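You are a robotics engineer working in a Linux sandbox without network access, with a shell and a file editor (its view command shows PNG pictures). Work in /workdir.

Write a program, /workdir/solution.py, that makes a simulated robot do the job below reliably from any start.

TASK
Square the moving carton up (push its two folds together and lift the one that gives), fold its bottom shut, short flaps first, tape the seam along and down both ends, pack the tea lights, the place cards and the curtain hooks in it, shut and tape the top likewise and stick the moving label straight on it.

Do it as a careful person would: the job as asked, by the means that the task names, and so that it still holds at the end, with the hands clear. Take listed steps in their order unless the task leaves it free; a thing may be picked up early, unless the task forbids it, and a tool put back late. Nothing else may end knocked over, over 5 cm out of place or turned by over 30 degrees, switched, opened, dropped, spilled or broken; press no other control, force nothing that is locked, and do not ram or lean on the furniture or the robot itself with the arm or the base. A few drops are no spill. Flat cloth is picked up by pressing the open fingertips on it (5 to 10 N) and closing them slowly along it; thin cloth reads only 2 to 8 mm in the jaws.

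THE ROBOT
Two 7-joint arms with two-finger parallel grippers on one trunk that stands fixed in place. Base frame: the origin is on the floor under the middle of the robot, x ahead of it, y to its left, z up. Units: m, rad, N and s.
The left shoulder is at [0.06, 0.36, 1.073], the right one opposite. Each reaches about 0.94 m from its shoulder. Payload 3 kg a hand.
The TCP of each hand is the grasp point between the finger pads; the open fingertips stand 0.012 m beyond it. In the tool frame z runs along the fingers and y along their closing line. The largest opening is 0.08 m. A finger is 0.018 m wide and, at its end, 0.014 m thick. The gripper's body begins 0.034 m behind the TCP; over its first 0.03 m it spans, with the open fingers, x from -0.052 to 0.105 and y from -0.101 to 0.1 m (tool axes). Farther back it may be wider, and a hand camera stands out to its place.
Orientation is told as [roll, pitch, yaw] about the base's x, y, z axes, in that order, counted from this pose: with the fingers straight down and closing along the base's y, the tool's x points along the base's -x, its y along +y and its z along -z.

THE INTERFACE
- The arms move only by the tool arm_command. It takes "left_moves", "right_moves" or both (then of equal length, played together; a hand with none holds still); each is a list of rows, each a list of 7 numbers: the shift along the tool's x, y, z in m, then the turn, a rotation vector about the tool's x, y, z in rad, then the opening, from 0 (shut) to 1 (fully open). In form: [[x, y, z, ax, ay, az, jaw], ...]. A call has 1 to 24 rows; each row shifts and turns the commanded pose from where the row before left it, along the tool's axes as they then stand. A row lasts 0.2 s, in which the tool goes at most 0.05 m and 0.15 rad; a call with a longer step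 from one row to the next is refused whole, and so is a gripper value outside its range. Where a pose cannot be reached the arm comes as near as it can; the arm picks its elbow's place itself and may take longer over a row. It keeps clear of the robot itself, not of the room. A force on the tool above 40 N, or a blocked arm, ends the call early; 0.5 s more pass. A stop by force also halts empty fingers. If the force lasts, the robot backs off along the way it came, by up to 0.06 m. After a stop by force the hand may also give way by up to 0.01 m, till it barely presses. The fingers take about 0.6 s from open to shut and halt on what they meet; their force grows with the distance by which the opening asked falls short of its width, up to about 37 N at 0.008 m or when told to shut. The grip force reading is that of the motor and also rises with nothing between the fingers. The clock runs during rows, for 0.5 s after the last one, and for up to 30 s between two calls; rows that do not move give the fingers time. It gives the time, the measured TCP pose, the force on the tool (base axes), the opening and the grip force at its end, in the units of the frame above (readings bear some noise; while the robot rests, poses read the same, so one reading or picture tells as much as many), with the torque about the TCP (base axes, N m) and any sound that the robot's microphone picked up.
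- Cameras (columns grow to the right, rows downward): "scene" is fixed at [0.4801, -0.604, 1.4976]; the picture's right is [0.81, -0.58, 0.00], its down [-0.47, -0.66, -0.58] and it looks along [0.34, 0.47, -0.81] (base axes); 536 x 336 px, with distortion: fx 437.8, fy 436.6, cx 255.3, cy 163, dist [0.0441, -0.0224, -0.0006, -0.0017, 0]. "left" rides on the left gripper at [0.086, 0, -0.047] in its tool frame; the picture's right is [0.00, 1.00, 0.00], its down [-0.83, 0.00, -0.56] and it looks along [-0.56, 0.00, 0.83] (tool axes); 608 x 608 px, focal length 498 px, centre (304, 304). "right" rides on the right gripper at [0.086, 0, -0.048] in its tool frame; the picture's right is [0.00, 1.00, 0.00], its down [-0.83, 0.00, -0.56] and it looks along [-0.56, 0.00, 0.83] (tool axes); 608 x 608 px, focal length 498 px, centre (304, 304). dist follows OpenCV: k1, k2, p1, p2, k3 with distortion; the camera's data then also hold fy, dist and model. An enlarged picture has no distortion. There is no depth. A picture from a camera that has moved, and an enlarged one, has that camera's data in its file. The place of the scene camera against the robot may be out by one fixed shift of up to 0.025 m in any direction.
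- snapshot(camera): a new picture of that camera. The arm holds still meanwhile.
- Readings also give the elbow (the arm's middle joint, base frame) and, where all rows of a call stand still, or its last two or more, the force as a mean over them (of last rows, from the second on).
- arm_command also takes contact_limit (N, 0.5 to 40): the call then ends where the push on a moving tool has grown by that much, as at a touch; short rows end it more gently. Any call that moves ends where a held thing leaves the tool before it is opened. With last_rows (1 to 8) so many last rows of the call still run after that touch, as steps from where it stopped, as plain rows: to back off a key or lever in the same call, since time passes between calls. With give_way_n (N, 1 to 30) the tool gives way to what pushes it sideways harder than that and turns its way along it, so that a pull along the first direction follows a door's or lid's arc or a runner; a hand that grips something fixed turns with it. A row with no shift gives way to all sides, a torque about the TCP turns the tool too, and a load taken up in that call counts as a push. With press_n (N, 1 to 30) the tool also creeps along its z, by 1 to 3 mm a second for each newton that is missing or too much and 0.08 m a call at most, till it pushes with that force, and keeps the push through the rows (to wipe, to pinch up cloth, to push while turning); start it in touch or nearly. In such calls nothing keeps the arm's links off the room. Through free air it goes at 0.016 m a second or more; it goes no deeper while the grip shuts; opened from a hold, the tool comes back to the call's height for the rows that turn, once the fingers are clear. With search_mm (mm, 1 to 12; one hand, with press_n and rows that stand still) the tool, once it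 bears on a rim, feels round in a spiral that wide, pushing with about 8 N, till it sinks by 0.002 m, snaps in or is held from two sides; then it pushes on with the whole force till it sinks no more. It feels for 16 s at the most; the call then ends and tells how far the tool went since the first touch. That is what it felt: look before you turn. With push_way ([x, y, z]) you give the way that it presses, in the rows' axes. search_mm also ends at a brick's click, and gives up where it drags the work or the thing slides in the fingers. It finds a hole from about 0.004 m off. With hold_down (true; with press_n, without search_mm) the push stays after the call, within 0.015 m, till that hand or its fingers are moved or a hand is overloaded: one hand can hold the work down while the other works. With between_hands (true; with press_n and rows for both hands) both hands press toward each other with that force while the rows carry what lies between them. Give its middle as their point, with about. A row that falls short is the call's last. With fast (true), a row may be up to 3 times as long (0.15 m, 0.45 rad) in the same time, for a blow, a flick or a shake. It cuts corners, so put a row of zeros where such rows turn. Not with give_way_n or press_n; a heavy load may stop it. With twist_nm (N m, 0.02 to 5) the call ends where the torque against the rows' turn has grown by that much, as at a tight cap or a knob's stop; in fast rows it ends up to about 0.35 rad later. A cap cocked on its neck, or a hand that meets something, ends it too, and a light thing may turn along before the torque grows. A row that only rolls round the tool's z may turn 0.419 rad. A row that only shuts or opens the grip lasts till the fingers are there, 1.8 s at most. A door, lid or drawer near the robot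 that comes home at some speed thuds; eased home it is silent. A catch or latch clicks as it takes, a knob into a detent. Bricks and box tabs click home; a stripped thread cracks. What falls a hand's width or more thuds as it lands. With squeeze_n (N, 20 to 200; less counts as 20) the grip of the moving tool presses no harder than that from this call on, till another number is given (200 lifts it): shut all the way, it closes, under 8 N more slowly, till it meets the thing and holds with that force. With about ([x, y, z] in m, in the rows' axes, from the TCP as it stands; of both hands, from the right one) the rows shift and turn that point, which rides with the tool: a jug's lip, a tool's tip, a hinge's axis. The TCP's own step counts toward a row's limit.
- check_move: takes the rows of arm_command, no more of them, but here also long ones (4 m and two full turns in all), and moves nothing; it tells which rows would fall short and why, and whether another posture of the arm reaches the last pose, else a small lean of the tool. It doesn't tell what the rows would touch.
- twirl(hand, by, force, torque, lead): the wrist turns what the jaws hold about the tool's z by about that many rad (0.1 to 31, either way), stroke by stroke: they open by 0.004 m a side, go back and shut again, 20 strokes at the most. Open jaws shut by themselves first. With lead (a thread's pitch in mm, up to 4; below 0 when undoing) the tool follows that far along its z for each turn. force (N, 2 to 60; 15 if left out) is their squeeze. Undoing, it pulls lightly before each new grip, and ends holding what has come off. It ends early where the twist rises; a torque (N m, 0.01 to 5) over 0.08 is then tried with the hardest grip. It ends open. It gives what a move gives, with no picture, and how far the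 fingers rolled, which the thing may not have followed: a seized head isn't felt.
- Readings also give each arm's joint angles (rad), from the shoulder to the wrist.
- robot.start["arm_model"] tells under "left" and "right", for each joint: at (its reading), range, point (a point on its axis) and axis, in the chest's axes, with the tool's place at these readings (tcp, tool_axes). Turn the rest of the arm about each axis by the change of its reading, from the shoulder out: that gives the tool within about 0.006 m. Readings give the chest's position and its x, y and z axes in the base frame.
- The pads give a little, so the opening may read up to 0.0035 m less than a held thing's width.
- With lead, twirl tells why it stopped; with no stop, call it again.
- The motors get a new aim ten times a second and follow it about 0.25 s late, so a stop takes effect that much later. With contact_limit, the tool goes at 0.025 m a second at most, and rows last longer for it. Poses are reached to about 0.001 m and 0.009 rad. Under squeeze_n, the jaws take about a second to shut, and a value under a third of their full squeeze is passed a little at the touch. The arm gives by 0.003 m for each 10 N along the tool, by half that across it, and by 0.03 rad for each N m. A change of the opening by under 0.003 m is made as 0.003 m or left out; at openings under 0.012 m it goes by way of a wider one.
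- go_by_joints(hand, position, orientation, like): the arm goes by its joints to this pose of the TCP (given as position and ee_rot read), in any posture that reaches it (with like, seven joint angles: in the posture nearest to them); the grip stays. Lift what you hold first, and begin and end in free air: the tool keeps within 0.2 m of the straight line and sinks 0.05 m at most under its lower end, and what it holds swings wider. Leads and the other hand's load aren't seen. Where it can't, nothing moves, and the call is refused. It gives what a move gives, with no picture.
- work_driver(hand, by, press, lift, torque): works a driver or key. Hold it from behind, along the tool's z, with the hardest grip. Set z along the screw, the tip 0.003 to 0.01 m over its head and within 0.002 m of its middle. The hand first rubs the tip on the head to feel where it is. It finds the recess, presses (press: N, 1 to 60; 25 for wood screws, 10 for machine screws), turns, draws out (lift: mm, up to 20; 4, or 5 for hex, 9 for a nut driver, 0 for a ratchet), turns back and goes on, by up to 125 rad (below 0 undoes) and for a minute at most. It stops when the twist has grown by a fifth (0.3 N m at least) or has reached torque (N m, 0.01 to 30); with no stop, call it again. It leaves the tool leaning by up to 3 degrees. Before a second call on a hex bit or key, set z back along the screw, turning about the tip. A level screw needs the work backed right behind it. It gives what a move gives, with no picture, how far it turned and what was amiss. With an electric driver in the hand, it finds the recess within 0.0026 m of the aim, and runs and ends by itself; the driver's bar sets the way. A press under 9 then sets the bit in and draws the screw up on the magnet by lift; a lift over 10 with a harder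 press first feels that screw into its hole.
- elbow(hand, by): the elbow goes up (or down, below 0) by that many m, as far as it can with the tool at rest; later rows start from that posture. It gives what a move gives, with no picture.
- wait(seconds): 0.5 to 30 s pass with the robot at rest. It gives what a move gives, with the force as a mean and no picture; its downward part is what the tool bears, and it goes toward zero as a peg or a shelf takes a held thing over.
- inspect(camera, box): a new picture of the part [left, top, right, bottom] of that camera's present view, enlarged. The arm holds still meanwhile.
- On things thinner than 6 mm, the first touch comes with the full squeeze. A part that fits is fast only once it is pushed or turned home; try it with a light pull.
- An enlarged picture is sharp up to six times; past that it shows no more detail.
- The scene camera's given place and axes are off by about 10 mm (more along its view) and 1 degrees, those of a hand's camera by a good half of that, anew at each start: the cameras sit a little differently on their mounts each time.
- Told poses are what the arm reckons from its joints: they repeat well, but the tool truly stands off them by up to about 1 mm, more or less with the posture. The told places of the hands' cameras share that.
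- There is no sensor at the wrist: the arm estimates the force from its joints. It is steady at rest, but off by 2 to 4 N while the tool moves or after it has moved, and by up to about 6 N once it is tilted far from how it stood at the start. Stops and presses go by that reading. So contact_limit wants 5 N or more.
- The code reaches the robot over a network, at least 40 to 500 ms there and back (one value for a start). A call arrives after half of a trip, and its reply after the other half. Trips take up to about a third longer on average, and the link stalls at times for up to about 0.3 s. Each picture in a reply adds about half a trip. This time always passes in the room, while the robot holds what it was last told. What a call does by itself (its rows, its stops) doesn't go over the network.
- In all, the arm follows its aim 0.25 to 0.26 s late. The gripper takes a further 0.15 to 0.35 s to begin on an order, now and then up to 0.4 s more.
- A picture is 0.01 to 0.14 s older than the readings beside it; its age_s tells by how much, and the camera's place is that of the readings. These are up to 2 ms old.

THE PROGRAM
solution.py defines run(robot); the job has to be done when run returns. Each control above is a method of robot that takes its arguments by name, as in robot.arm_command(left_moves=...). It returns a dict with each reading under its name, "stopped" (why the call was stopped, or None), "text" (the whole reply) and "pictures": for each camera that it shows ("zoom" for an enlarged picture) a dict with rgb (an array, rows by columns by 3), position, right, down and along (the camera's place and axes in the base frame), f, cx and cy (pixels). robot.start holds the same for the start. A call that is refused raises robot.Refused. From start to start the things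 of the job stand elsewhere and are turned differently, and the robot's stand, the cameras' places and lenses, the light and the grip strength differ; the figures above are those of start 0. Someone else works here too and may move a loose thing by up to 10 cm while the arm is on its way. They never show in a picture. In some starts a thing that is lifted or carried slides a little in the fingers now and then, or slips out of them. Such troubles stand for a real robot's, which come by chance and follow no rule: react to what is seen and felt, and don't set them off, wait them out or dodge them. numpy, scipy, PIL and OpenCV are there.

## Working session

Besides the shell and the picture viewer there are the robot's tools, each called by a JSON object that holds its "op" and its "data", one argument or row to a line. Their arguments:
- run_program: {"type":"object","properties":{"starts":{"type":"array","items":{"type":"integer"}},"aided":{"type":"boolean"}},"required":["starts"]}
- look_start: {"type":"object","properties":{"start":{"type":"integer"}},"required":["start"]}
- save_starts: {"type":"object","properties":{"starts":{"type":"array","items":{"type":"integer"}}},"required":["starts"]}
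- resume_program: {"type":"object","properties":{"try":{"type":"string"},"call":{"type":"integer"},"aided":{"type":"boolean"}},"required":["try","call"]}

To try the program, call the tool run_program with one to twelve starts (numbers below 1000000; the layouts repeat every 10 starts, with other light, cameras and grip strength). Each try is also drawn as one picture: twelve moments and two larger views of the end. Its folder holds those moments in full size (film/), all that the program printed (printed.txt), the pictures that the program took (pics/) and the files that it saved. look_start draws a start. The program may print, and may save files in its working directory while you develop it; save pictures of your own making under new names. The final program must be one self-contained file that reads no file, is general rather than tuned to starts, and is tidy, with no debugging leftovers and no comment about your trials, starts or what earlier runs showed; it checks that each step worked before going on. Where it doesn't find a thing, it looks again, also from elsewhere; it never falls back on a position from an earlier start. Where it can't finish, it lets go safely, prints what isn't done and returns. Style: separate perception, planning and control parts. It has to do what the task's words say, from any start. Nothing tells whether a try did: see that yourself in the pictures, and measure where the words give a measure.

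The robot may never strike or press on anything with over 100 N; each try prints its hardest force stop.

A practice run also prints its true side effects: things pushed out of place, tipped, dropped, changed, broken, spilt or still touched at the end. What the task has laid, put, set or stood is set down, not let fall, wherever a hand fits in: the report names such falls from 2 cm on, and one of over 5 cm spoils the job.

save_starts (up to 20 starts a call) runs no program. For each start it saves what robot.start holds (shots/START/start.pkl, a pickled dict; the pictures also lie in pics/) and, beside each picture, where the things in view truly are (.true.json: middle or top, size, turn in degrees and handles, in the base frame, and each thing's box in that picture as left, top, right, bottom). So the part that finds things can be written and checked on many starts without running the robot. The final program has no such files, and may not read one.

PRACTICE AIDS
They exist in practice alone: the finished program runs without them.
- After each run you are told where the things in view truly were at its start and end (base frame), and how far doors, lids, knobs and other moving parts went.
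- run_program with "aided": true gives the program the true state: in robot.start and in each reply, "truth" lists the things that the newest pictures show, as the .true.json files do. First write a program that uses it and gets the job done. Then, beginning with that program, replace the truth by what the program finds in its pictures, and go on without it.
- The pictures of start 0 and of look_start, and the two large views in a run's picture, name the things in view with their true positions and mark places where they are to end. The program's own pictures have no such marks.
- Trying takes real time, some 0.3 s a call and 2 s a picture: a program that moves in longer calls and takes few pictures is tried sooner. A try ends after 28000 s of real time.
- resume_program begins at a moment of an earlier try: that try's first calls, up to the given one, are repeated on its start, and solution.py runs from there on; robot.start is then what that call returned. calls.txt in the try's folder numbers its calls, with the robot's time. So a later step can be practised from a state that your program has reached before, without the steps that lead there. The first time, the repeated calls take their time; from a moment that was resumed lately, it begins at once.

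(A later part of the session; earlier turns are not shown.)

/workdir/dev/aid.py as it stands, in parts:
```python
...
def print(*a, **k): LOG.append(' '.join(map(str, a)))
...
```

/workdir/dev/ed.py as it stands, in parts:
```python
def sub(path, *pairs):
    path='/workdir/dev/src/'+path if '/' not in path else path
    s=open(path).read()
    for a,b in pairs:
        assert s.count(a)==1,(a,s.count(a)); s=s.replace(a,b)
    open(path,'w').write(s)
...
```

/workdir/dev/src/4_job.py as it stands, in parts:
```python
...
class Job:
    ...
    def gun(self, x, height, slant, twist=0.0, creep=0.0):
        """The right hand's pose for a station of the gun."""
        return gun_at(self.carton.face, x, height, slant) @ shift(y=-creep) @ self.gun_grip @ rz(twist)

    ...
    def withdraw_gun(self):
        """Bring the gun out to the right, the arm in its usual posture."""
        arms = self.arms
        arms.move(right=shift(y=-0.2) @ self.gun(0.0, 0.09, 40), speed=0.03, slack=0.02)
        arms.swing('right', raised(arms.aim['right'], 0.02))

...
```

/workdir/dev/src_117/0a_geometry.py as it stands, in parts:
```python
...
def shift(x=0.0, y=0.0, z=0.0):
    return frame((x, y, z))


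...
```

```bash
cd /workdir; cut -c1-170 runs/120_start109/log.txt | grep -v "tape gun p" | sed -n '5,62p'
```

```text
   #360 turn_gun_over:1964  r F[ 1 -2 -7] e[ 0 -1 -1] 
   #370 take:1716  gap 0.0221 
   #382 clasp:1823  | p10 c[ 0.643 -0.11   0.792] y16 t90 w[92] 
   #384 clasp:1825  l F[-5  8  2] e[-1  5 -1] r F[  3 -10  -4] e[ 2 -6  0] | p11 c[ 0.643 -0.111  0.792] y16 t90 w[92] 
   #386 clasp:1827  l F[ 0  6 -1] e[ 0  6 -2] r F[  0 -10  -6] e[ 0 -6 -1] | p12 c[ 0.668 -0.138  0.793] y-3 t90 w[92, 92] 
   #388 unclasp:1832  l F[0 6 0] e[ 1  5 -1] r F[  1 -13  -4] e[ 0 -7  0] | p13 c[ 0.668 -0.139  0.792] y-3 t90 w[92, 92] 
   #390 unclasp:1833  | p14 c[ 0.667 -0.139  0.792] y-3 t90 w[92] 
   #392 unclasp:1834  | p15 c[ 0.667 -0.139  0.792] y-3 t90 w[92] 
  carton p15,16 s0.63 (0.660 -0.221 0.793|-3) moved (0 -1 -0.2) c88 [88 88 53 49] err (0 -0 0.3) c-0 [0, '', 1, 0] tilt 90
   #402 take:1716  gap 0.0221 
   #406 tape:2069  r F[ 0 -3 -8] e[0 0 0] 
   #407 check_gun_grip:1999  r F[-2 -2 -9] e[0 0 0] 
  held gun p18 s0.73 [  0.   -2.6 -20.8] -6.6 true [  0.   -1.9 -22.9] -6.7
  carton p19 s0.69 (0.660 -0.220 0.793|-3) moved (-1 1 0.0) c88 [88 88 55 49] err (-0 1 0.4) c-0 [0, 0, 3, 0] tilt 90
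   #412 start_tape:2030  r F[-1  0 -8] e[0 0 0] 
   #413 start_tape:2033  l F[ 0  0 14] e[ 0 -1  7] r F[-1  0 -8] e[0 0 1] 
   #414 start_tape:2034  l F[ 0  0 14] e[ 0 -1  7] r F[-1 -3 -7] e[0 0 1] 
   #415 draw_gun:2023  l F[ 0  0 14] e[ 0 -1  7] r F[ 6 -2 -7] e[ 1 -1  0] rip
     roller est (118 -1 -45) slant 84.3 gap 0.0226 21N true (125 -47) slant 82.5 y -0 -1 q4 1.41 off -1.4 M -0.65 cx 0.667 F[ 6 -2 -7] rip
   #417 draw_gun:2023  l F[-1  0 14] e[-1 -1  7] r F[ 7  0 -8] e[ 3 -1  1] 
     roller est (60 5 -27) slant 101.9 gap 0.0300 21N true (126 -46) slant 81.4 y -0 1 q4 1.41 off -2.1 M -1.14 cx 0.667 F[ 7  0 -8] 
   #419 draw_gun:2023  l F[-3  2 16] e[-1 -1  7] rip
     roller est (52 5 14) slant 95.4 gap 0.0307 20N true (124 3) slant 73.6 y 0 1 q4 1.58 off -1.7 M -0.91 cx 0.666 F[ 3 -1 -4] rip, rip, rip
   #421 draw_gun:2023  l F[-2  2 16] e[-1 -1  6] rip
     roller est (31 -1 12) slant 75.6 gap 0.0259 21N true (72 13) slant 63.6 y 1 3 q4 1.93 off -0.5 M -0.19 cx 0.666 F[ 1 -3 -2] rip
  carton p24 s0.62 (0.659 -0.219 0.793|-3) moved (-1 1 -0.5) c89 [90 90 90 90] err (-0 1 -0.2) c+1 [0, 0, 0, 0] tilt 90
   #427 finish_tape:2048  l F[-7  5 24] e[ 0  0 13] 
   #428 draw_gun:2023  l F[-7  4 24] e[ 0  0 13] rip
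     roller est (-13 -0 12) slant 75.0 gap 0.0259 21N true (26 12) slant 64.0 y -0 4 q4 2.10 off -1.1 M -0.55 cx 0.666 F[ 0  0 -1] rip
   #430 draw_gun:2023  l F[-7  4 24] e[ 0  0 13] rip
     roller est (-57 0 12) slant 75.1 gap 0.0259 21N true (-19 13) slant 64.1 y 0 3 q4 2.25 off -0.9 M -0.49 cx 0.666 F[ 0 -1 -1] rip, rip
   #432 draw_gun:2023  l F[-6  4 24] e[ 0  0 13] rip
     roller est (-107 -1 12) slant 65.5 gap 0.0240 21N true (-86 13) slant 59.7 y 0 3 q4 2.54 off -0.5 M -0.45 cx 0.667 F[-1 -1 -2] rip, rip, rip
   #435 draw_gun:2023  l F[-6  3 24] e[ 0  0 13] r F[-1 -1 -8] e[1 0 0] rip
     roller est (-134 0 -6) slant 33.9 gap 0.0226 21N true (-132 -14) slant 35.6 y 1 1 q4 2.91 off -0.1 M 0.15 cx 0.667 F[-1 -1 -8] rip
   #437 draw_gun:2023  l F[-2  1 23] e[ 1 -1 13] r F[-7  0 -9] e[-2  1  0] rip snap
     roller est (-96 1 3) slant 13.9 gap 0.0298 22N true (-122 -55) slant 33.4 y 3 0 q4 2.85 off 1.5 M 0.91 cx 0.668 F[-7  0 -9] rip, rip, snap, rip
   #439 finish_tape:2052  l F[-2  1 23] e[ 1 -1 13] r F[ 0 -2 -8] e[0 1 1] r LIM4 q[-0.7 -0.6 0.5 2.9 1.7 1.7 -0.1] snap
   #440 finish_tape:2054  r F[ 0 -1 -9] e[1 1 0] 
   #441 withdraw_gun:2015  r F[-2 -2 -8] e[1 1 1] 
  carton p30 s0.47 (0.660 -0.219 0.793|-4) moved (1 0 -0.7) c89 [90 90 90 90] err (-2 1 -1.9) c+0 [0, 0, 0, 0] tilt 90
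  tape p31 r0.01 s0.70 moved (-2 -1 1.5) 
== 20 put the tape gun back (call 446, 1111 s)
   #449 set_down:1729  r F[1 0 3] e[0 0 4] 
   #450 let_go:1720  r F[ 0 -1 -3] e[-1  0  3] 
== 21 stick the label on (call 455, 1128 s)
  carton p33,34 s0.45 (0.661 -0.221 0.793|-2) moved (1 -2 1.4) c89 [90 90 90 90] err (-0 -1 -0.5) c+1 [0, '', 0, 0] tilt 90
  label p35 r0.10 s0.82 moved (0 -0 -0.1) err (-1 0 -0.2)
   #464 take:1716  l F[-1  1  6] e[0 0 4] gap 0.0043 
   #472 lay_label:2223  r F[-3  1  6] e[1 0 3] 
   #473 lay_label:2226  r F[-3  1  6] e[1 0 3] 
   #474 lay_label:2228  r F[-3  1  6] e[1 0 3] 
   #475 lay_label:2229  r F[-3  0  6] e[1 0 3] 
   #478 press_label:2237  r F[-2  0  7] e[1 0 3] 
   #480 press_label:2237  r F[-4  0  7] e[1 0 3] 
   #482 press_label:2237  r F[-2 -1  6] e[1 0 3] 
  label p36,37 r0.04 s0.78 moved (-0 -1 0.1) err (-1 -1 -0.4)
```

View /workdir/runs/120_start109/film.png

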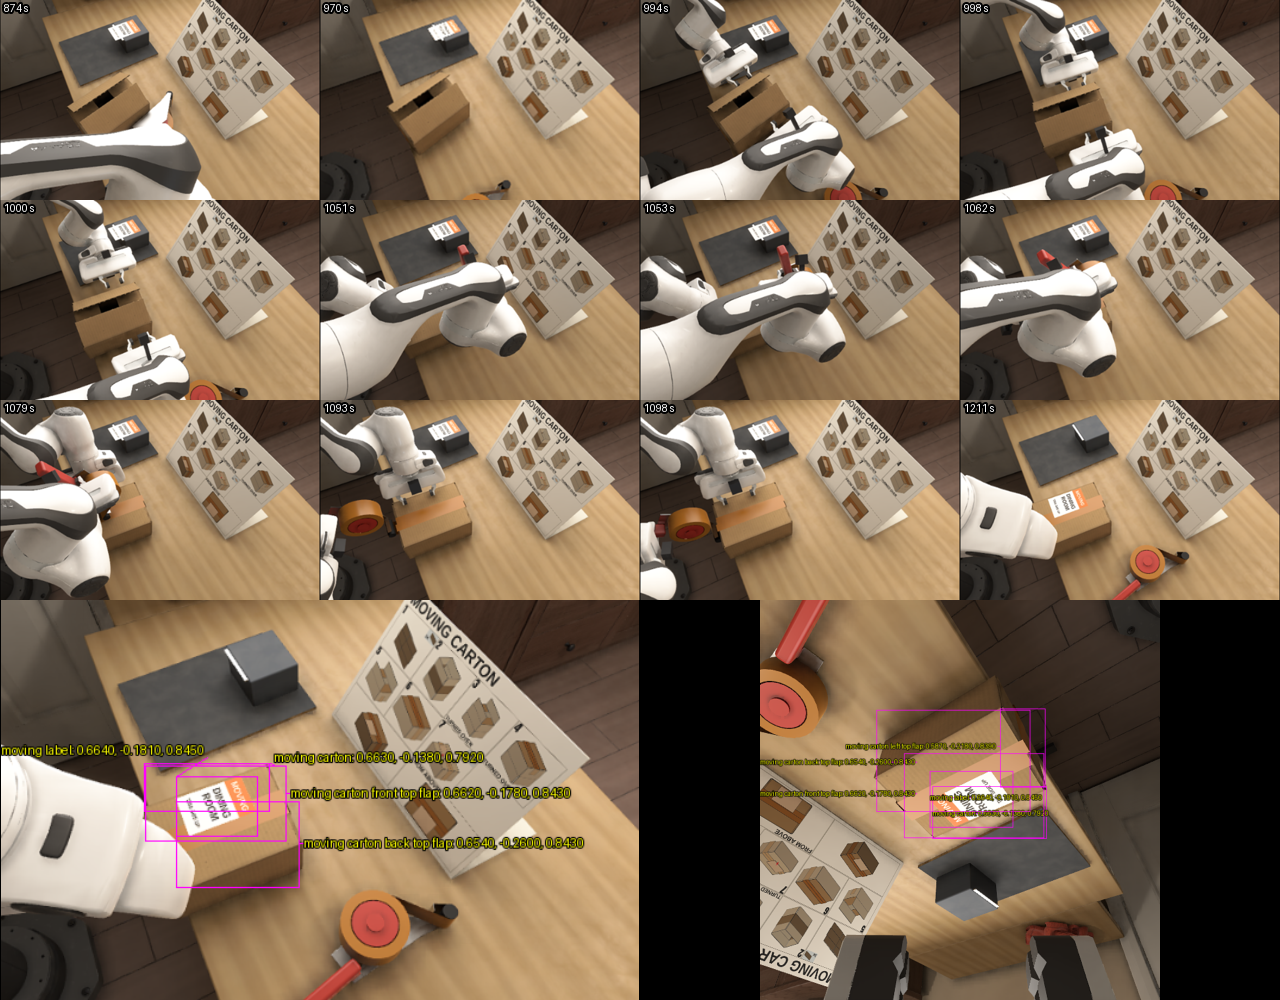

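```bash
cd /workdir; grep -H "!! .*left the tool" runs/*/log.txt | sed 's/runs\///; s/\/log.txt: *!!//; s/the arm stopped: stopped in//; s/: the held thing left the tool; the commanded pose is now the measured one//' | cut -c1-130 | awk '!s[$1]++' | tail -40; grep -H "left the tool" runs/11[37]*/printed.txt | cut -c1-140
```

```text
085_start71 #229  row 5 (right hand) ['stow:1874', 'pack:1894'] [ 0.1 -0.5 -0.4  2.3 -0.2  1.3 -0.2] [0.5 0.9 0.1 1.  0.1 1.4 0.6]
085_start72 #387  row 4 (right hand) ['tape:1756'] [ 0.4  0.   0.3  1.7  0.   1.3 -0.3] [-0.5  0.8 -0.   1.5  0.2  0.7 -0.7]
085_start78 #146  row 8 (right hand) ['tape:1756'] [ 0.5 -0.   0.2  1.8  0.   1.2 -0.3] [-0.4  0.5 -0.   1.7  0.1  0.7 -0.4]
092_start82 #205  row 8 (right hand) ['tape:1802'] [ 0.4  0.   0.3  1.7  0.   1.3 -0.3] [-0.5  0.7 -0.   1.4  0.1  0.9 -0.6]
092_start87 #423  row 4 (right hand) ['tape:1802'] [ 0.2  0.   0.6  1.7  0.   1.3 -0.2] [-0.6  0.9  0.1  1.2  0.1  0.9 -1.1]
096_start96 #279  row 5 (left hand) ['bring_near:1901', 'pack:1927'] [-0.7  1.   1.   1.8 -0.6  0.7 -1. ] [ 1.  -0.7 -0.9  2.1 -0.
109_start33 #303  row 8 (right hand) ['stow:2017', 'pack:2036'] [-0.4 -0.5  0.   2.3  0.   1.3 -0.4] [ 1.3  0.7 -1.   1.6  0.9  1.
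109_start78 #415  row 8 (right hand) ['tape:1905'] [ 0.5 -0.   0.2  1.8  0.   1.2 -0.3] [-0.4  0.6 -0.   1.5  0.1  0.8 -0.3]
112_start26 #323  row 5 (right hand) ['stow:2040', 'pack:2059'] [ 0.1 -0.5 -0.4  2.3 -0.2  1.3 -0.2] [ 1.3  0.8 -0.9  1.6  1.   1.
112_start57 #287  row 10 (left hand) ['set_down:1646', 'bring_near:2033', 'pack:2058'] [-0.4  1.2  1.1  1.7 -1.1  0.8 -0.4] [ 0.8 
runs/113_start104/printed.txt:Could not tape the bottom: the arm stopped: stopped in row 7 (right hand): the held thing left the tool; the c
runs/113_start107/printed.txt:Could not pack the curtain hooks: the arm stopped: stopped in row 4 (left hand): the held thing left the tool;
runs/117_start108/printed.txt:Could not lay the tape gun aside: the arm stopped: stopped in row 5 (right hand): the held thing left the tool
runs/117_start109/printed.txt:Could not tape the top: the arm stopped: stopped in row 10 (right hand): the held thing left the tool; the com
```

```bash
cd /workdir; export OMP_NUM_THREADS=1 OPENBLAS_NUM_THREADS=1
python3 - <<'EOF'
exec(open('dev/ed.py').read())
sub('4_job.py', ('''        """Bring the gun out to the right, the arm in its usual posture."""''','''        """Bring the gun out to the right and well over the table, the arm in its usual posture."""'''),
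("shift(y=-0.2) @ self.gun(0.0, 0.09, 40)", "shift(y=-0.2) @ self.gun(0.08, 0.09, 40)"))
EOF
python3 dev/build.py extra=dev/fin.py; cat dev/gs.py
```

```text
import sys,re,glob
for a in sys.argv[2:]:
    print('==',a); out=[]
    for l in open(glob.glob('runs/%s_start%s'%(sys.argv[1],a))[0]+'/log.txt'):
        if 'held gun' in l:
            if out: print(' | '.join(out))
            out=['droop '+l.split()[-1]]
        elif 'roller est' in l:
            m=re.search(r'gap 0.0(\d+) (\d+)N(?: true \((\S+) (\S+)\) slant (\d+))?.* off (\S+) .*F\[.*\](.*)',l); g,N,x,z,s,off,snd=m.groups()
            if len(out)==1: out.append(N+'N')
            out.append('%s,%s s%s g%s o%s %s'%(x,z,s,g,off,snd.strip().replace('rip','r').replace('snap','S').replace(', ','')))
        elif l.startswith('Could not tape'): out.append('FAIL '+l.split(': ',1)[1][:30].strip())
    print(' | '.join(out))
```

{"op": "run_program", "data": {
  "starts": [116,117,118,119,120,121,122,123],
  "aided": true
}}

```text
start 116: the program ran to its end; ended at 1208 s after 482 calls; force stops 0; side effects: none; picture: runs/121_start116/film.png
truly, at the start (base frame, m): moving carton middle [0.717, -0.151, 0.742], turned -67.0 degrees; tea lights middle [0.668, 0.057, 0.77], turned -5.0 degrees; moving carton inside top [0.676, -0.168, 0.823], turned -67.0 degrees; place cards middle [0.642, 0.176, 0.764], turned -91.0 degrees; curtain hooks middle [0.727, 0.175, 0.766], turned -82.0 degrees; moving label middle [0.859, 0.132, 0.824], turned -87.0 degrees; black felt board middle [0.779, 0.138, 0.744], turned -87.0 degrees; moving carton front bottom flap middle [0.633, -0.186, 0.742], turned to 0.0 degrees (shut 90.0, open 0.0); moving carton left bottom flap middle [0.625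, -0.157, 0.748], turned to 0.0 degrees (shut 90.0, open 0.0); moving carton back bottom flap middle [0.694, -0.334, 0.751], turned to 0.0 degrees (shut 90.0, open 0.0); moving carton left wall middle [0.706, -0.123, 0.748], turned to 2.0 degrees (shut 90.0, open 0.0); moving carton back wall middle [0.779, -0.299, 0.751], turned to 178.0 degrees (shut 90.0, open 0.0); label feeder middle [0.885, 0.133, 0.786], turned -87.0 degrees; moving carton left top flap middle [0.787, -0.09, 0.748], turned to 0.0 degrees (shut 90.0, open 0.0); moving carton front top flap middle [0.802, -0.116, 0.742], turned to 0.0 degrees (shut 90.0, open 0.0); moving carton back top flap middle [0.863, -0.264, 0.751], turned to 0.0 degrees (shut 90.0, open 0.0)
truly, at the end (base frame, m): moving carton middle [0.662, -0.143, 0.792], turned 0.0 degrees; moving label middle [0.662, -0.186, 0.845], turned -90.0 degrees; moving carton back top flap middle [0.656, -0.266, 0.843], turned to 90.0 degrees (shut 90.0, open 0.0); moving carton left top flap middle [0.587, -0.226, 0.839], turned to 89.9 degrees (shut 90.0, open 0.0); moving carton front top flap middle [0.662, -0.184, 0.843], turned to 90.2 degrees (shut 90.0, open 0.0)
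truly, parts that move: moving carton front bottom flap turns from 90 (shut) to 0 (open) degrees: 0 at the start, -0.3 to 90.3 on the way, 90 at the end; moving carton left bottom flap turns from 90 (shut) to 0 (open) degrees: 0 at the start, 0 to 97.8 on the way, 89.7 at the end; moving carton back bottom flap turns from 90 (shut) to 0 (open) degrees: 0 at the start, -5.3 to 90.3 on the way, 90 at the end; moving carton left wall turns from 90 (shut) to 0 (open) degrees: 2 at the start, 2 to 135 on the way, 92 at the end; moving carton back wall turns from 90 (shut) to 0 (open) degrees: 178 at the start, 45 to 178 on the way, 88 at the end; moving carton left top flap turns from 90 (shut) to 0 (open) degrees: 0 at the start, 0 to 96.8 on the way, 89.9 at the end; moving carton front top flap turns from 90 (shut) to 0 (open) degrees: 0 at the start, -58.4 to 90.3 on the way, 90.2 at the end; moving carton back top flap turns from 90 (shut) to 0 (open) degrees: 0 at the start, -59.9 to 90.3 on the way, 90 at the end
OK | Could not pack the curtain hooks: the arm stopped: stopped in row 9 (right hand): the held

start 117: the program ran to its end; ended at 1187 s after 450 calls; force stops 0; side effects: none; picture: runs/121_start117/film.png
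truly, at the start (base frame, m): moving carton middle [0.733, -0.238, 0.742], turned -98.0 degrees; tea lights middle [0.66, -0.034, 0.77], turned -4.0 degrees; moving carton inside top [0.689, -0.232, 0.823], turned -98.0 degrees; place cards middle [0.632, 0.084, 0.764], turned -90.0 degrees; curtain hooks middle [0.718, 0.085, 0.766], turned -81.0 degrees; moving label middle [0.851, 0.044, 0.824], turned -86.0 degrees; moving carton back bottom flap middle [0.621, -0.383, 0.751], turned to 0.0 degrees (shut 90.0, open 0.0); moving carton right bottom flap middle [0.62, -0.414, 0.745], turned to -0.0 degrees (shut 90.0, open 0.0); moving carton front bottom flap middle [0.643, -0.225, 0.742], turned to 0.0 degrees (shut 90.0, open 0.0); moving carton left bottom flap middle [0.651, -0.196, 0.748], turned to 0.0 degrees (shut 90.0, open 0.0); black felt board middle [0.77, 0.049, 0.744], turned -86.0 degrees; moving carton back wall middle [0.711, -0.396, 0.751], turned to 178.0 degrees (shut 90.0, open 0.0); moving carton right wall middle [0.707, -0.426, 0.745], turned to 2.0 degrees (shut 90.0, open 0.0); label feeder middle [0.877, 0.046, 0.786], turned -86.0 degrees; moving carton left wall middle [0.737, -0.208, 0.748], turned to 2.0 degrees (shut 90.0, open 0.0)
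truly, at the end (base frame, m): moving carton middle [0.647, -0.184, 0.792], turned -2.0 degrees; moving label middle [0.646, -0.227, 0.845], turned -92.0 degrees; moving carton back top flap middle [0.636, -0.307, 0.843], turned to 90.0 degrees (shut 90.0, open 0.0); moving carton left top flap middle [0.57, -0.264, 0.839], turned to 89.9 degrees (shut 90.0, open 0.0); moving carton front top flap middle [0.646, -0.225, 0.843], turned to 90.2 degrees (shut 90.0, open 0.0)
truly, parts that move: moving carton back bottom flap turns from 90 (shut) to 0 (open) degrees: 0 at the start, -4.2 to 90.3 on the way, 90 at the end; moving carton right bottom flap turns from 90 (shut) to 0 (open) degrees: -0 at the start, -0 to 98.1 on the way, 89.7 at the end; moving carton front bottom flap turns from 90 (shut) to 0 (open) degrees: 0 at the start, -0.3 to 90.3 on the way, 90 at the end; moving carton left bottom flap turns from 90 (shut) to 0 (open) degrees: 0 at the start, 0 to 98.5 on the way, 89.7 at the end; moving carton back wall turns from 90 (shut) to 0 (open) degrees: 178 at the start, 45 to 178 on the way, 87.9 at the end; moving carton right wall turns from 90 (shut) to 0 (open) degrees: 2 at the start, 2 to 135 on the way, 92.1 at the end; moving carton left wall turns from 90 (shut) to 0 (open) degrees: 2 at the start, 2 to 135 on the way, 92.1 at the end; moving carton back top flap turns from 90 (shut) to 0 (open) degrees: 0 at the start, -59.8 to 90.3 on the way, 90 at the end
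OK | Could not pack the curtain hooks: the arm stopped: stopped in row 5 (left hand): the held

start 118: the program ran to its end; ended at 1182 s after 426 calls; force stops 0; side effects: none; picture: runs/121_start118/film.png
truly, at the start (base frame, m): moving carton middle [0.71, -0.218, 0.742], turned -95.0 degrees; tea lights middle [0.635, 0.021, 0.77], turned -7.0 degrees; moving carton inside top [0.666, -0.214, 0.823], turned -95.0 degrees; place cards middle [0.614, 0.141, 0.764], turned -93.0 degrees; curtain hooks middle [0.699, 0.137, 0.766], turned -84.0 degrees; moving label middle [0.83, 0.088, 0.824], turned -89.0 degrees; black felt board middle [0.749, 0.097, 0.744], turned -89.0 degrees; moving carton back bottom flap middle [0.606, -0.37, 0.751], turned to 0.0 degrees (shut 90.0, open 0.0); moving carton right bottom flap middle [0.607, -0.4, 0.745], turned to -0.0 degrees (shut 90.0, open 0.0); label feeder middle [0.856, 0.088, 0.786], turned -89.0 degrees; moving carton back wall middle [0.697, -0.378, 0.751], turned to 178.0 degrees (shut 90.0, open 0.0); moving carton front bottom flap middle [0.619, -0.211, 0.742], turned to 0.0 degrees (shut 90.0, open 0.0); moving carton left bottom flap middle [0.626, -0.181, 0.748], turned to 0.0 degrees (shut 90.0, open 0.0); moving carton right wall middle [0.694, -0.408, 0.745], turned to 2.0 degrees (shut 90.0, open 0.0); moving carton left wall middle [0.713, -0.188, 0.748], turned to 2.0 degrees (shut 90.0, open 0.0); moving carton back top flap middle [0.788, -0.385, 0.751], turned to 0.0 degrees (shut 90.0, open 0.0)
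truly, at the end (base frame, m): moving carton middle [0.654, -0.141, 0.792], turned 3.0 degrees; moving label middle [0.657, -0.183, 0.845], turned -87.0 degrees; moving carton back top flap middle [0.654, -0.264, 0.843], turned to 90.0 degrees (shut 90.0, open 0.0); moving carton left top flap middle [0.584, -0.227, 0.839], turned to 89.9 degrees (shut 90.0, open 0.0); moving carton front top flap middle [0.656, -0.181, 0.843], turned to 90.2 degrees (shut 90.0, open 0.0)
truly, parts that move: moving carton back bottom flap turns from 90 (shut) to 0 (open) degrees: 0 at the start, -5.3 to 90.3 on the way, 90 at the end; moving carton right bottom flap turns from 90 (shut) to 0 (open) degrees: -0 at the start, -0 to 97.4 on the way, 89.7 at the end; moving carton back wall turns from 90 (shut) to 0 (open) degrees: 178 at the start, 45 to 178 on the way, 88 at the end; moving carton front bottom flap turns from 90 (shut) to 0 (open) degrees: 0 at the start, -0.2 to 90.3 on the way, 90 at the end; moving carton left bottom flap turns from 90 (shut) to 0 (open) degrees: 0 at the start, 0 to 97.9 on the way, 89.7 at the end; moving carton right wall turns from 90 (shut) to 0 (open) degrees: 2 at the start, 2 to 135 on the way, 92 at the end; moving carton left wall turns from 90 (shut) to 0 (open) degrees: 2 at the start, 2 to 135 on the way, 92 at the end; moving carton back top flap turns from 90 (shut) to 0 (open) degrees: 0 at the start, -60 to 90.3 on the way, 90 at the end
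OK

start 119: the program ran to its end; ended at 1103 s after 426 calls; force stops 0; side effects: none; picture: runs/121_start119/film.png
truly, at the start (base frame, m): moving carton middle [0.725, -0.131, 0.742], turned -89.0 degrees; tea lights middle [0.657, 0.054, 0.77], turned -5.0 degrees; moving carton inside top [0.68, -0.131, 0.823], turned -89.0 degrees; place cards middle [0.631, 0.172, 0.764], turned -91.0 degrees; curtain hooks middle [0.716, 0.172, 0.766], turned -82.0 degrees; moving label middle [0.848, 0.129, 0.824], turned -87.0 degrees; moving carton back bottom flap middle [0.637, -0.292, 0.751], turned to 0.0 degrees (shut 90.0, open 0.0); moving carton back wall middle [0.728, -0.29, 0.751], turned to 178.0 degrees (shut 90.0, open 0.0); moving carton front bottom flap middle [0.633, -0.132, 0.742], turned to 0.0 degrees (shut 90.0, open 0.0); moving carton left bottom flap middle [0.637, -0.102, 0.748], turned to 0.0 degrees (shut 90.0, open 0.0); moving carton left wall middle [0.724, -0.1, 0.748], turned to 2.0 degrees (shut 90.0, open 0.0); black felt board middle [0.768, 0.135, 0.744], turned -87.0 degrees; moving carton back top flap middle [0.819, -0.289, 0.751], turned to 0.0 degrees (shut 90.0, open 0.0); moving carton front top flap middle [0.816, -0.129, 0.742], turned to 0.0 degrees (shut 90.0, open 0.0); red tape gun middle [0.77, -0.477, 0.769], turned 13.0 degrees; label feeder middle [0.874, 0.13, 0.786], turned -87.0 degrees
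truly, at the end (base frame, m): moving carton middle [0.66, -0.141, 0.792], turned 0.0 degrees; moving label middle [0.662, -0.183, 0.845], turned -90.0 degrees; moving carton back top flap middle [0.654, -0.264, 0.843], turned to 90.0 degrees (shut 90.0, open 0.0); moving carton left top flap middle [0.586, -0.224, 0.839], turned to 89.9 degrees (shut 90.0, open 0.0); moving carton front top flap middle [0.66, -0.182, 0.843], turned to 90.2 degrees (shut 90.0, open 0.0)
truly, parts that move: moving carton back bottom flap turns from 90 (shut) to 0 (open) degrees: 0 at the start, -4.3 to 90.3 on the way, 90 at the end; moving carton back wall turns from 90 (shut) to 0 (open) degrees: 178 at the start, 45 to 178 on the way, 88 at the end; moving carton front bottom flap turns from 90 (shut) to 0 (open) degrees: 0 at the start, -0.2 to 90.3 on the way, 90 at the end; moving carton left bottom flap turns from 90 (shut) to 0 (open) degrees: 0 at the start, 0 to 97.2 on the way, 89.7 at the end; moving carton left wall turns from 90 (shut) to 0 (open) degrees: 2 at the start, 2 to 135 on the way, 92 at the end; moving carton back top flap turns from 90 (shut) to 0 (open) degrees: 0 at the start, -59.6 to 90.3 on the way, 90 at the end; moving carton front top flap turns from 90 (shut) to 0 (open) degrees: 0 at the start, -58.1 to 90.3 on the way, 90.2 at the end; moving carton left top flap turns from 90 (shut) to 0 (open) degrees: 0 at the start, 0 to 96.9 on the way, 89.9 at the end
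OK

start 120: the program ran to its end; ended at 1159 s after 426 calls; force stops 0; side effects: none; picture: runs/121_start120/film.png
truly, at the start (base frame, m): moving carton middle [0.738, -0.127, 0.742], turned -94.0 degrees; tea lights middle [0.657, 0.07, 0.77], turned -7.0 degrees; moving carton inside top [0.693, -0.124, 0.823], turned -94.0 degrees; place cards middle [0.636, 0.19, 0.764], turned -93.0 degrees; curtain hooks middle [0.721, 0.186, 0.766], turned -84.0 degrees; moving label middle [0.851, 0.138, 0.824], turned -89.0 degrees; moving carton back bottom flap middle [0.637, -0.281, 0.751], turned to 0.0 degrees (shut 90.0, open 0.0); moving carton back wall middle [0.728, -0.286, 0.751], turned to 178.0 degrees (shut 90.0, open 0.0); moving carton front bottom flap middle [0.647, -0.121, 0.742], turned to 0.0 degrees (shut 90.0, open 0.0); moving carton left bottom flap middle [0.652, -0.091, 0.748], turned to 0.0 degrees (shut 90.0, open 0.0); moving carton left wall middle [0.74, -0.097, 0.748], turned to 2.0 degrees (shut 90.0, open 0.0); moving carton back top flap middle [0.819, -0.292, 0.751], turned to 0.0 degrees (shut 90.0, open 0.0); moving carton front top flap middle [0.829, -0.132, 0.742], turned to 0.0 degrees (shut 90.0, open 0.0); moving carton left top flap middle [0.827, -0.102, 0.748], turned to 0.0 degrees (shut 90.0, open 0.0); black felt board middle [0.771, 0.147, 0.744], turned -89.0 degrees; red tape gun middle [0.749, -0.506, 0.769], turned -11.0 degrees
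truly, at the end (base frame, m): moving carton middle [0.67, -0.14, 0.792], turned -1.0 degrees; moving label middle [0.67, -0.181, 0.845], turned -91.0 degrees; moving carton back top flap middle [0.663, -0.262, 0.843], turned to 90.0 degrees (shut 90.0, open 0.0); moving carton front top flap middle [0.669, -0.18, 0.843], turned to 90.2 degrees (shut 90.0, open 0.0); moving carton left top flap middle [0.595, -0.222, 0.839], turned to 89.9 degrees (shut 90.0, open 0.0)
truly, parts that move: moving carton back bottom flap turns from 90 (shut) to 0 (open) degrees: 0 at the start, -4.5 to 90.3 on the way, 90 at the end; moving carton back wall turns from 90 (shut) to 0 (open) degrees: 178 at the start, 45 to 178 on the way, 88.1 at the end; moving carton front bottom flap turns from 90 (shut) to 0 (open) degrees: 0 at the start, -0.3 to 90.3 on the way, 90 at the end; moving carton left bottom flap turns from 90 (shut) to 0 (open) degrees: 0 at the start, 0 to 97.9 on the way, 89.7 at the end; moving carton left wall turns from 90 (shut) to 0 (open) degrees: 2 at the start, 2 to 135 on the way, 91.9 at the end; moving carton back top flap turns from 90 (shut) to 0 (open) degrees: 0 at the start, -59.4 to 90.3 on the way, 90 at the end; moving carton front top flap turns from 90 (shut) to 0 (open) degrees: 0 at the start, -58.8 to 90.3 on the way, 90.2 at the end; moving carton left top flap turns from 90 (shut) to 0 (open) degrees: 0 at the start, 0 to 97.2 on the way, 89.9 at the end
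OK

start 121: the program ran to its end; ended at 1115 s after 427 calls; force stops 0; side effects: none; picture: runs/121_start121/film.png
truly, at the start (base frame, m): moving carton middle [0.736, -0.14, 0.742], turned -93.0 degrees; tea lights middle [0.671, 0.054, 0.77], turned -6.0 degrees; moving carton inside top [0.692, -0.137, 0.823], turned -93.0 degrees; place cards middle [0.646, 0.173, 0.764], turned -92.0 degrees; curtain hooks middle [0.732, 0.171, 0.766], turned -83.0 degrees; moving label middle [0.864, 0.126, 0.824], turned -88.0 degrees; black felt board middle [0.783, 0.133, 0.744], turned -88.0 degrees; moving carton back bottom flap middle [0.636, -0.295, 0.751], turned to 0.0 degrees (shut 90.0, open 0.0); moving carton right bottom flap middle [0.639, -0.325, 0.745], turned to -0.0 degrees (shut 90.0, open 0.0); label feeder middle [0.889, 0.127, 0.786], turned -88.0 degrees; moving carton front bottom flap middle [0.645, -0.135, 0.742], turned to 0.0 degrees (shut 90.0, open 0.0); moving carton left bottom flap middle [0.65, -0.105, 0.748], turned to 0.0 degrees (shut 90.0, open 0.0); moving carton back wall middle [0.728, -0.3, 0.751], turned to 178.0 degrees (shut 90.0, open 0.0); moving carton right wall middle [0.726, -0.33, 0.745], turned to 2.0 degrees (shut 90.0, open 0.0); moving carton left wall middle [0.738, -0.11, 0.748], turned to 2.0 degrees (shut 90.0, open 0.0)
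truly, at the end (base frame, m): moving carton middle [0.659, -0.14, 0.792], turned -1.0 degrees; moving label middle [0.659, -0.181, 0.845], turned -91.0 degrees; moving carton back top flap middle [0.651, -0.263, 0.843], turned to 90.0 degrees (shut 90.0, open 0.0); moving carton front top flap middle [0.658, -0.181, 0.843], turned to 90.2 degrees (shut 90.0, open 0.0); moving carton left top flap middle [0.583, -0.222, 0.839], turned to 89.9 degrees (shut 90.0, open 0.0)
truly, parts that move: moving carton back bottom flap turns from 90 (shut) to 0 (open) degrees: 0 at the start, -5 to 90.3 on the way, 90 at the end; moving carton right bottom flap turns from 90 (shut) to 0 (open) degrees: -0 at the start, -0 to 97.8 on the way, 89.7 at the end; moving carton front bottom flap turns from 90 (shut) to 0 (open) degrees: 0 at the start, -0.2 to 90.3 on the way, 90 at the end; moving carton left bottom flap turns from 90 (shut) to 0 (open) degrees: 0 at the start, 0 to 97.9 on the way, 89.7 at the end; moving carton back wall turns from 90 (shut) to 0 (open) degrees: 178 at the start, 45 to 178 on the way, 88.1 at the end; moving carton right wall turns from 90 (shut) to 0 (open) degrees: 2 at the start, 2 to 135 on the way, 91.9 at the end; moving carton left wall turns from 90 (shut) to 0 (open) degrees: 2 at the start, 2 to 135 on the way, 91.9 at the end; moving carton back top flap turns from 90 (shut) to 0 (open) degrees: 0 at the start, -59.6 to 90.3 on the way, 90 at the end
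OK

start 122: the program ran to its end; ended at 1112 s after 440 calls; force stops 0; side effects: none; picture: runs/121_start122/film.png
truly, at the start (base frame, m): moving carton middle [0.755, -0.23, 0.742], turned -90.0 degrees; tea lights middle [0.65, -0.03, 0.77], turned -8.0 degrees; moving carton inside top [0.71, -0.23, 0.823], turned -90.0 degrees; place cards middle [0.63, 0.09, 0.764], turned -94.0 degrees; curtain hooks middle [0.715, 0.085, 0.766], turned -85.0 degrees; moving label middle [0.845, 0.035, 0.824], turned -90.0 degrees; moving carton back bottom flap middle [0.664, -0.39, 0.751], turned to 0.0 degrees (shut 90.0, open 0.0); moving carton right bottom flap middle [0.667, -0.42, 0.745], turned to -0.0 degrees (shut 90.0, open 0.0); moving carton front bottom flap middle [0.664, -0.23, 0.742], turned to 0.0 degrees (shut 90.0, open 0.0); moving carton left bottom flap middle [0.667, -0.2, 0.748], turned to 0.0 degrees (shut 90.0, open 0.0); moving carton back wall middle [0.755, -0.39, 0.751], turned to 178.0 degrees (shut 90.0, open 0.0); moving carton right wall middle [0.755, -0.421, 0.745], turned to 2.0 degrees (shut 90.0, open 0.0); black felt board middle [0.765, 0.045, 0.744], turned -90.0 degrees; moving carton left wall middle [0.755, -0.2, 0.748], turned to 2.0 degrees (shut 90.0, open 0.0); moving carton back top flap middle [0.846, -0.39, 0.751], turned to 0.0 degrees (shut 90.0, open 0.0); label feeder middle [0.871, 0.035, 0.786], turned -90.0 degrees
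truly, at the end (base frame, m): moving carton middle [0.654, -0.164, 0.792], turned -4.0 degrees; moving label middle [0.653, -0.206, 0.845], turned -94.0 degrees; moving carton back top flap middle [0.64, -0.286, 0.843], turned to 90.0 degrees (shut 90.0, open 0.0); moving carton left top flap middle [0.575, -0.242, 0.839], turned to 89.9 degrees (shut 90.0, open 0.0); moving carton front top flap middle [0.651, -0.205, 0.843], turned to 90.2 degrees (shut 90.0, open 0.0)
truly, parts that move: moving carton back bottom flap turns from 90 (shut) to 0 (open) degrees: 0 at the start, -4.1 to 90.3 on the way, 90 at the end; moving carton right bottom flap turns from 90 (shut) to 0 (open) degrees: -0 at the start, -0 to 97.2 on the way, 89.7 at the end; moving carton front bottom flap turns from 90 (shut) to 0 (open) degrees: 0 at the start, -0.1 to 90.3 on the way, 90 at the end; moving carton left bottom flap turns from 90 (shut) to 0 (open) degrees: 0 at the start, 0 to 97.6 on the way, 89.7 at the end; moving carton back wall turns from 90 (shut) to 0 (open) degrees: 178 at the start, 45 to 178 on the way, 88 at the end; moving carton right wall turns from 90 (shut) to 0 (open) degrees: 2 at the start, 2 to 135 on the way, 92 at the end; moving carton left wall turns from 90 (shut) to 0 (open) degrees: 2 at the start, 2 to 135 on the way, 92 at the end; moving carton back top flap turns from 90 (shut) to 0 (open) degrees: 0 at the start, -59.7 to 90.3 on the way, 90 at the end
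OK

start 123: the program ran to its end; ended at 1113 s after 428 calls; force stops 0; side effects: none; picture: runs/121_start123/film.png
truly, at the start (base frame, m): moving carton middle [0.714, -0.177, 0.742], turned -83.0 degrees; tea lights middle [0.664, 0.078, 0.77], turned -12.0 degrees; moving carton inside top [0.67, -0.182, 0.823], turned -83.0 degrees; place cards middle [0.652, 0.2, 0.764], turned -98.0 degrees; curtain hooks middle [0.736, 0.189, 0.766], turned -89.0 degrees; moving label middle [0.863, 0.131, 0.824], turned -94.0 degrees; moving carton front bottom flap middle [0.624, -0.188, 0.742], turned to 0.0 degrees (shut 90.0, open 0.0); moving carton back bottom flap middle [0.643, -0.347, 0.751], turned to 0.0 degrees (shut 90.0, open 0.0); moving carton left bottom flap middle [0.624, -0.157, 0.748], turned to 0.0 degrees (shut 90.0, open 0.0); moving carton right bottom flap middle [0.65, -0.376, 0.745], turned to -0.0 degrees (shut 90.0, open 0.0); moving carton back wall middle [0.733, -0.336, 0.751], turned to 178.0 degrees (shut 90.0, open 0.0); moving carton left wall middle [0.711, -0.147, 0.748], turned to 2.0 degrees (shut 90.0, open 0.0); moving carton right wall middle [0.737, -0.366, 0.745], turned to 2.0 degrees (shut 90.0, open 0.0); black felt board middle [0.783, 0.146, 0.744], turned -94.0 degrees
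truly, at the end (base frame, m): moving carton middle [0.665, -0.144, 0.792], turned 0.0 degrees; moving label middle [0.665, -0.186, 0.845], turned -90.0 degrees; moving carton back top flap middle [0.66, -0.267, 0.843], turned to 90.0 degrees (shut 90.0, open 0.0); moving carton left top flap middle [0.591, -0.227, 0.839], turned to 89.9 degrees (shut 90.0, open 0.0); moving carton front top flap middle [0.665, -0.184, 0.843], turned to 90.2 degrees (shut 90.0, open 0.0)
truly, parts that move: moving carton front bottom flap turns from 90 (shut) to 0 (open) degrees: 0 at the start, -0.2 to 90.3 on the way, 90 at the end; moving carton back bottom flap turns from 90 (shut) to 0 (open) degrees: 0 at the start, -4.8 to 90.3 on the way, 90 at the end; moving carton left bottom flap turns from 90 (shut) to 0 (open) degrees: 0 at the start, 0 to 98.5 on the way, 89.7 at the end; moving carton right bottom flap turns from 90 (shut) to 0 (open) degrees: -0 at the start, -0 to 97.1 on the way, 89.7 at the end; moving carton back wall turns from 90 (shut) to 0 (open) degrees: 178 at the start, 45 to 178 on the way, 88 at the end; moving carton left wall turns from 90 (shut) to 0 (open) degrees: 2 at the start, 2 to 135 on the way, 92 at the end; moving carton right wall turns from 90 (shut) to 0 (open) degrees: 2 at the start, 2 to 135 on the way, 92 at the end; moving carton back top flap turns from 90 (shut) to 0 (open) degrees: 0 at the start, -60.8 to 90.3 on the way, 90 at the end
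OK
```

```bash
cd /workdir; rm -rf dev/src_121; cp -r dev/src dev/src_121; grep -H "~~\|!!\|NOTSEEN\|LIM" runs/121_*/log.txt | grep -v "LIM4" | sed 's/runs\/121_start//; s/\/log.txt: */ /' | cut -c1-200 | head -50; grep -A28 "!! .*left the" runs/121_start116/log.txt | cut -c1-170
```

```text
116 #62 open_and_stand:1782  l LIM2 q[-0.1 1.7 1.4 1.3 0.5 0.2 -2.2] r q[-0.5 1.3 0.  0.8 1.2 2.1 0.9] 
116 !! #286 the arm stopped: stopped in row 9 (right hand): the held thing left the tool; the commanded pose is now the measured one ['stow:2175', 'pack:2194'] [-0.4 -0.5  0.   2.3  0.   1.3 -0.4] [ 1
116 curtain hooks p75,76 r0.07 s0.45 NOTSEEN err (2 -202 -5.5)
116 curtain hooks p77,78 r0.07 s0.40 NOTSEEN err (2 -202 -5.5)
116 curtain hooks p79,80 r0.07 s0.55 NOTSEEN err (2 -202 -5.5)
116 curtain hooks p84,85 r0.25 s0.44 NOTSEEN err (10 -20 85.0)
117 #62 open_and_stand:1782  l LIM2 q[ 0.1 1.7 1.4 1.2 0.4 0.3 -2.1] r q[-0.9 1.1 0.3 1.3 0.8 1.9 0.8] 
117 !! #270 the arm stopped: stopped in row 5 (left hand): the held thing left the tool; the commanded pose is now the measured one ['set_down:1729', 'bring_near:2168', 'pack:2193'] [-0.2  1.   0.9  1
117 curtain hooks p72,73 r0.07 s0.49 NOTSEEN err (16 -230 -6.7)
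117 curtain hooks p74,75 r0.07 s0.40 NOTSEEN err (16 -230 -6.7)
117 curtain hooks p76,77 r0.07 s0.45 NOTSEEN err (16 -230 -6.7)
117 curtain hooks p78 r0.12 s0.34 NOTSEEN err (87 119 5.0)
117 curtain hooks p79 r0.12 s0.38 NOTSEEN err (87 119 5.0)
117 curtain hooks p80 r0.12 s0.48 NOTSEEN err (87 119 5.0)
117 curtain hooks p81,82 r0.25 s0.43 NOTSEEN err (30 -73 86.0)
117 curtain hooks p81,82 r0.25 s0.49 NOTSEEN err (30 -73 86.0)
118 #62 open_and_stand:1782  l LIM2 q[-0.1 1.7 1.4 1.2 0.2 0.6 -1.9] r q[-0.3 0.9 -0.3 1.5 1.4 1.9 0.6] 
119 #62 open_and_stand:1782  l LIM2 q[-0.2 1.7 1.4 1.2 0.2 0.6 -1.9] r q[-0.3 1.1 -0.1 1.1 1.4 1.9 0.8] 
120 #62 open_and_stand:1782  l LIM2 q[-0.2 1.7 1.4 1.2 0.2 0.7 -1.9] r q[-0.2 0.9 -0.2 1.5 1.4 1.8 0.7] 
121 #62 open_and_stand:1782  l LIM2 q[-0.1 1.7 1.4 1.2 0.2 0.5 -1.9] r q[-0.6 0.9 0.1 1.5 1.1 1.8 0.7] 
121 !! #423 the robot refused: it found no way there; nothing moved ['_order:1420', '_order:2392', 'swing:1531'] [ 0.6  0.   0.1  1.7  0.   1.3 -0.3] [ 1.  -0.7 -0.9  2.1 -0.4  1.4 -0.7]
122 #62 open_and_stand:1782  l LIM2 q[ 0.1 1.7 1.4 1.2 0.4 0.3 -2.1] r q[-0.5 1. -0.2 1.3 1.2 2.1 0.6] 
123 #62 open_and_stand:1782  l LIM2 q[-0.2 1.7 1.4 1.3 0.4 0.3 -2.1] r q[-0.7 1.3 0.6 0.9 0.7 1.8 1. ] 
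123 #244 pick:2143  r LIM7 q[ 1.2 1.2 -0.9 1.1 1.1 1.1 2. ] 
123 #246 pick:2147  r LIM7 q[ 1.2 1.2 -0.8 1.1 1.1 1.  2. ] 
123 #247 pick:2148  r LIM7 q[ 1.2 1.3 -0.8 1.  1.1 1.  2. ] 
123 #248 take:1716  r LIM7 q[ 1.2 1.3 -0.8 1.  1.1 1.  2. ] gap 0.0515 
   !! #286 the arm stopped: stopped in row 9 (right hand): the held thing left the tool; the commanded pose is now the measured one ['stow:2175', 'pack:2194'] [-0.4 -0.5 
   #286 stow:2175  thud
Could not pack the curtain hooks: the arm stopped: stopped in row 9 (right hand): the held thing left the tool; the commanded pose is now the measured one
  carton p73,74 s0.64 (0.666 -0.226 0.793|-1) moved (-0 -0 -0.0) c88 [ -1  -2 -27 -29] err (2 -1 0.5) c-0 [-1, '', 0, 0] tilt 90
  curtain hooks p75,76 r0.07 s0.45 NOTSEEN err (2 -202 -5.5)
  curtain hooks p77,78 r0.07 s0.40 NOTSEEN err (2 -202 -5.5)
  curtain hooks p79,80 r0.07 s0.55 NOTSEEN err (2 -202 -5.5)
  curtain hooks p81 r0.12 s0.56 moved (24 -61 -2.9) err (-1 -3 -4.7)
  curtain hooks p82 r0.12 s0.51 moved (24 -59 -1.4) err (-1 -1 -3.3)
  curtain hooks p83 r0.12 s0.58 moved (27 -61 2.4) err (1 -3 0.5)
  curtain hooks p84,85 r0.25 s0.51 moved (-12 16 -89.1) err (-1 -4 -4.1)
  curtain hooks p84,85 r0.25 s0.54 moved (-7 15 -87.7) err (3 -5 -2.7)
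  curtain hooks p84,85 r0.25 s0.44 NOTSEEN err (10 -20 85.0)
  curtain hooks p84,85 r0.25 s0.53 moved (-13 14 -86.8) err (-2 -6 -1.8)
  curtain hooks p86 r0.06 s0.58 moved (-3 3 2.1) err (1 -2 -0.6)
   #321 take:1716  gap 0.0449 
  curtain hooks p87 r0.04 s0.32 moved (-3 -5 0.7) err (-3 -6 0.1)
  curtain hooks p88 r0.12 s0.76 moved (0 4 0.7) err (1 0 -0.4)
  curtain hooks p89 r0.06 s0.75 moved (-1 -0 -0.0) err (0 -0 -0.4)
   #336 take:1716  gap 0.0446 
  curtain hooks p90 r0.04 s0.64 moved (0 -1 -0.3) err (0 -1 -0.7)
  carton p91,92 s0.65 (0.666 -0.226 0.793|-1) moved (-0 0 -0.0) c88 [ -1  -2 -28 -26] err (2 -1 0.4) c-0 [-1, '', 0, 2] tilt 90
  curtain hooks p93,94 r0.07 s0.77 moved (2 -5 -0.4) err (-0 -1 -1.0)
== 15 fold the far short top flap (call 348, 814 s)
  carton p95,96 s0.64 (0.666 -0.226 0.793|-0) moved (-0 0 0.1) c88 [ -1  59 -27 -26] err (1 -1 0.5) c-0 [0, '', 0, 1] tilt 90
== 16 fold the near short top flap (call 356, 854 s)
  carton p97,98 s0.64 (0.662 -0.226 0.793|-1) moved (-3 -0 -0.2) c88 [ 59  59 -27 -26] err (0 -1 0.3) c-0 [1, '', 0, 1] tilt 90
== 17 catch the short top flaps under a long one (call 364, 894 s)
  carton p99 s0.62 (0.659 -0.226 0.793|-1) moved (-3 0 -0.3) c88 [ 90  90 -27 -28] err (0 -1 0.1) c+0 [-2, -2, 1, 0] tilt 90
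```

```bash
cd /workdir; ls runs/121_start116/pics | sed -n '165,200p' | paste -sd' '; sed -n 1,40p dev/scn.py
```

```text
346_left.json 346_left.png 347_right.json 347_right.png 349_left.json 349_left.png 351_left.json 351_left.png 353_left.json 353_left.png 356_left.json 356_left.png 357_right.json 357_right.png 362_left.json 362_left.png 366_left.json 366_left.png 373_left.json 373_left.png 377_right.json 377_right.png 381_right.json 381_right.png 389_left.json 389_left.png 390_right.json 390_right.png 391_left.json 391_left.png 392_right.json 392_right.png 400_left.json 400_left.png 401_right.json 401_right.png
exec(open('/workdir/dev/off.py').read())
def unplain(x):
    if isinstance(x, tuple) and len(x) == 2 and isinstance(x[0], str): return globals()[x[0]](**{k: unplain(v) for k, v in x[1].items()})
    if isinstance(x, dict): return {k: unplain(v) for k, v in x.items()}
    return x
EDGE=[0.565,0.555,0.55,0.56,0.615,0.565,0.57,0.58,0.545,0.575]
def scene(k):
    q=pickle.load(open('/workdir/runs/071_start%d/rec.pkl'%(30+k),'rb'))['queries']
    S=unplain(pickle.loads(q[0]['result'])); F=pickle.loads(q[1]['result']); return S,F
def top(im,box,col,t=1):
    c=box.corners()[:,:2]; u=np.stack([(0.35-c[:,1])*380,(1.0-c[:,0])*380],1); cv2.polylines(im,[cv2.convexHull(u.astype(np.int32))],True,col,t)
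def sheetbox(F): return box_from(F,(-0.131,0.131),(-0.1915,0.1915),(0,0.008))
def canvas(S):
    im=np.full((200,440,3),255,np.uint8); r=int((1-S.table_edge)*380); im[r]=(150,150,150)
    for b in S.obstacles(): top(im,b,(0,0,0))
    return im
if __name__=='__main__' and 'scn' in sys.argv[0]:
    ims=[]
    for k in range(10):
        S,F=scene(k); im=canvas(S); top(im,sheetbox(F),(200,120,0)); G=plan_flat_place(F,S); top(im,sheetbox(G),(0,160,0))
        for h,p in flat_grip(G,0.394).items():
            for b in hand_boxes(p,0.048)[:3]: top(im,b,(0,0,255))
        cv2.putText(im,str(k),(5,20),0,0.7,(255,0,0),2); ims.append(im); print(k,round(S.table_edge,3),EDGE[k],place(F)[:2],round(heading(F)),place(S.gun)[:2],round(heading(S.gun)))
    sheet(ims,3)
ALL=[d[5:] for d in sorted(glob.glob('runs/07[18]*')+glob.glob('runs/080*'))]
def Cal(n):
    R=Run(n)
    if os.path.exists('dev/cal/%s.pkl'%n): R.mount,R.P=pickle.load(open('dev/cal/%s.pkl'%n,'rb'))
    return R
def Q(R,kind): return [dict(q,guess=unplain(pickle.loads(q['guess'])),result=unplain(pickle.loads(q['result'])),k=k) for k,q in enumerate(R.rec['queries']) if q['kind']==kind]
def err(a,b,per=360): return '(%3.0f %3.0f %4.1f)'%(*((place(a)-place(b))[:2]*1000),wrap(heading(a)-heading(b),per))
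```

```bash
cd /workdir; export OMP_NUM_THREADS=1 OPENBLAS_NUM_THREADS=1; python3 - <<'EOF'
import glob,os,cv2,numpy as np
fs=[f for f in sorted(glob.glob('runs/121_start116/pics/*.png')) if 286<int(os.path.basename(f)[:3])<325]
print([os.path.basename(f) for f in fs])
ims=[cv2.resize(cv2.imread(f),(440,440))[::-1,::-1] for f in fs[-7:-1]]
cv2.imwrite('v/a.png',np.vstack([np.hstack(ims[:3]),np.hstack(ims[3:])]))
EOF
```

```text
['290_right.png', '298_left.png', '299_right.png', '300_left.png', '301_right.png', '304_left.png', '307_left.png', '311_left.png', '319_left.png', '323_right.png']
```

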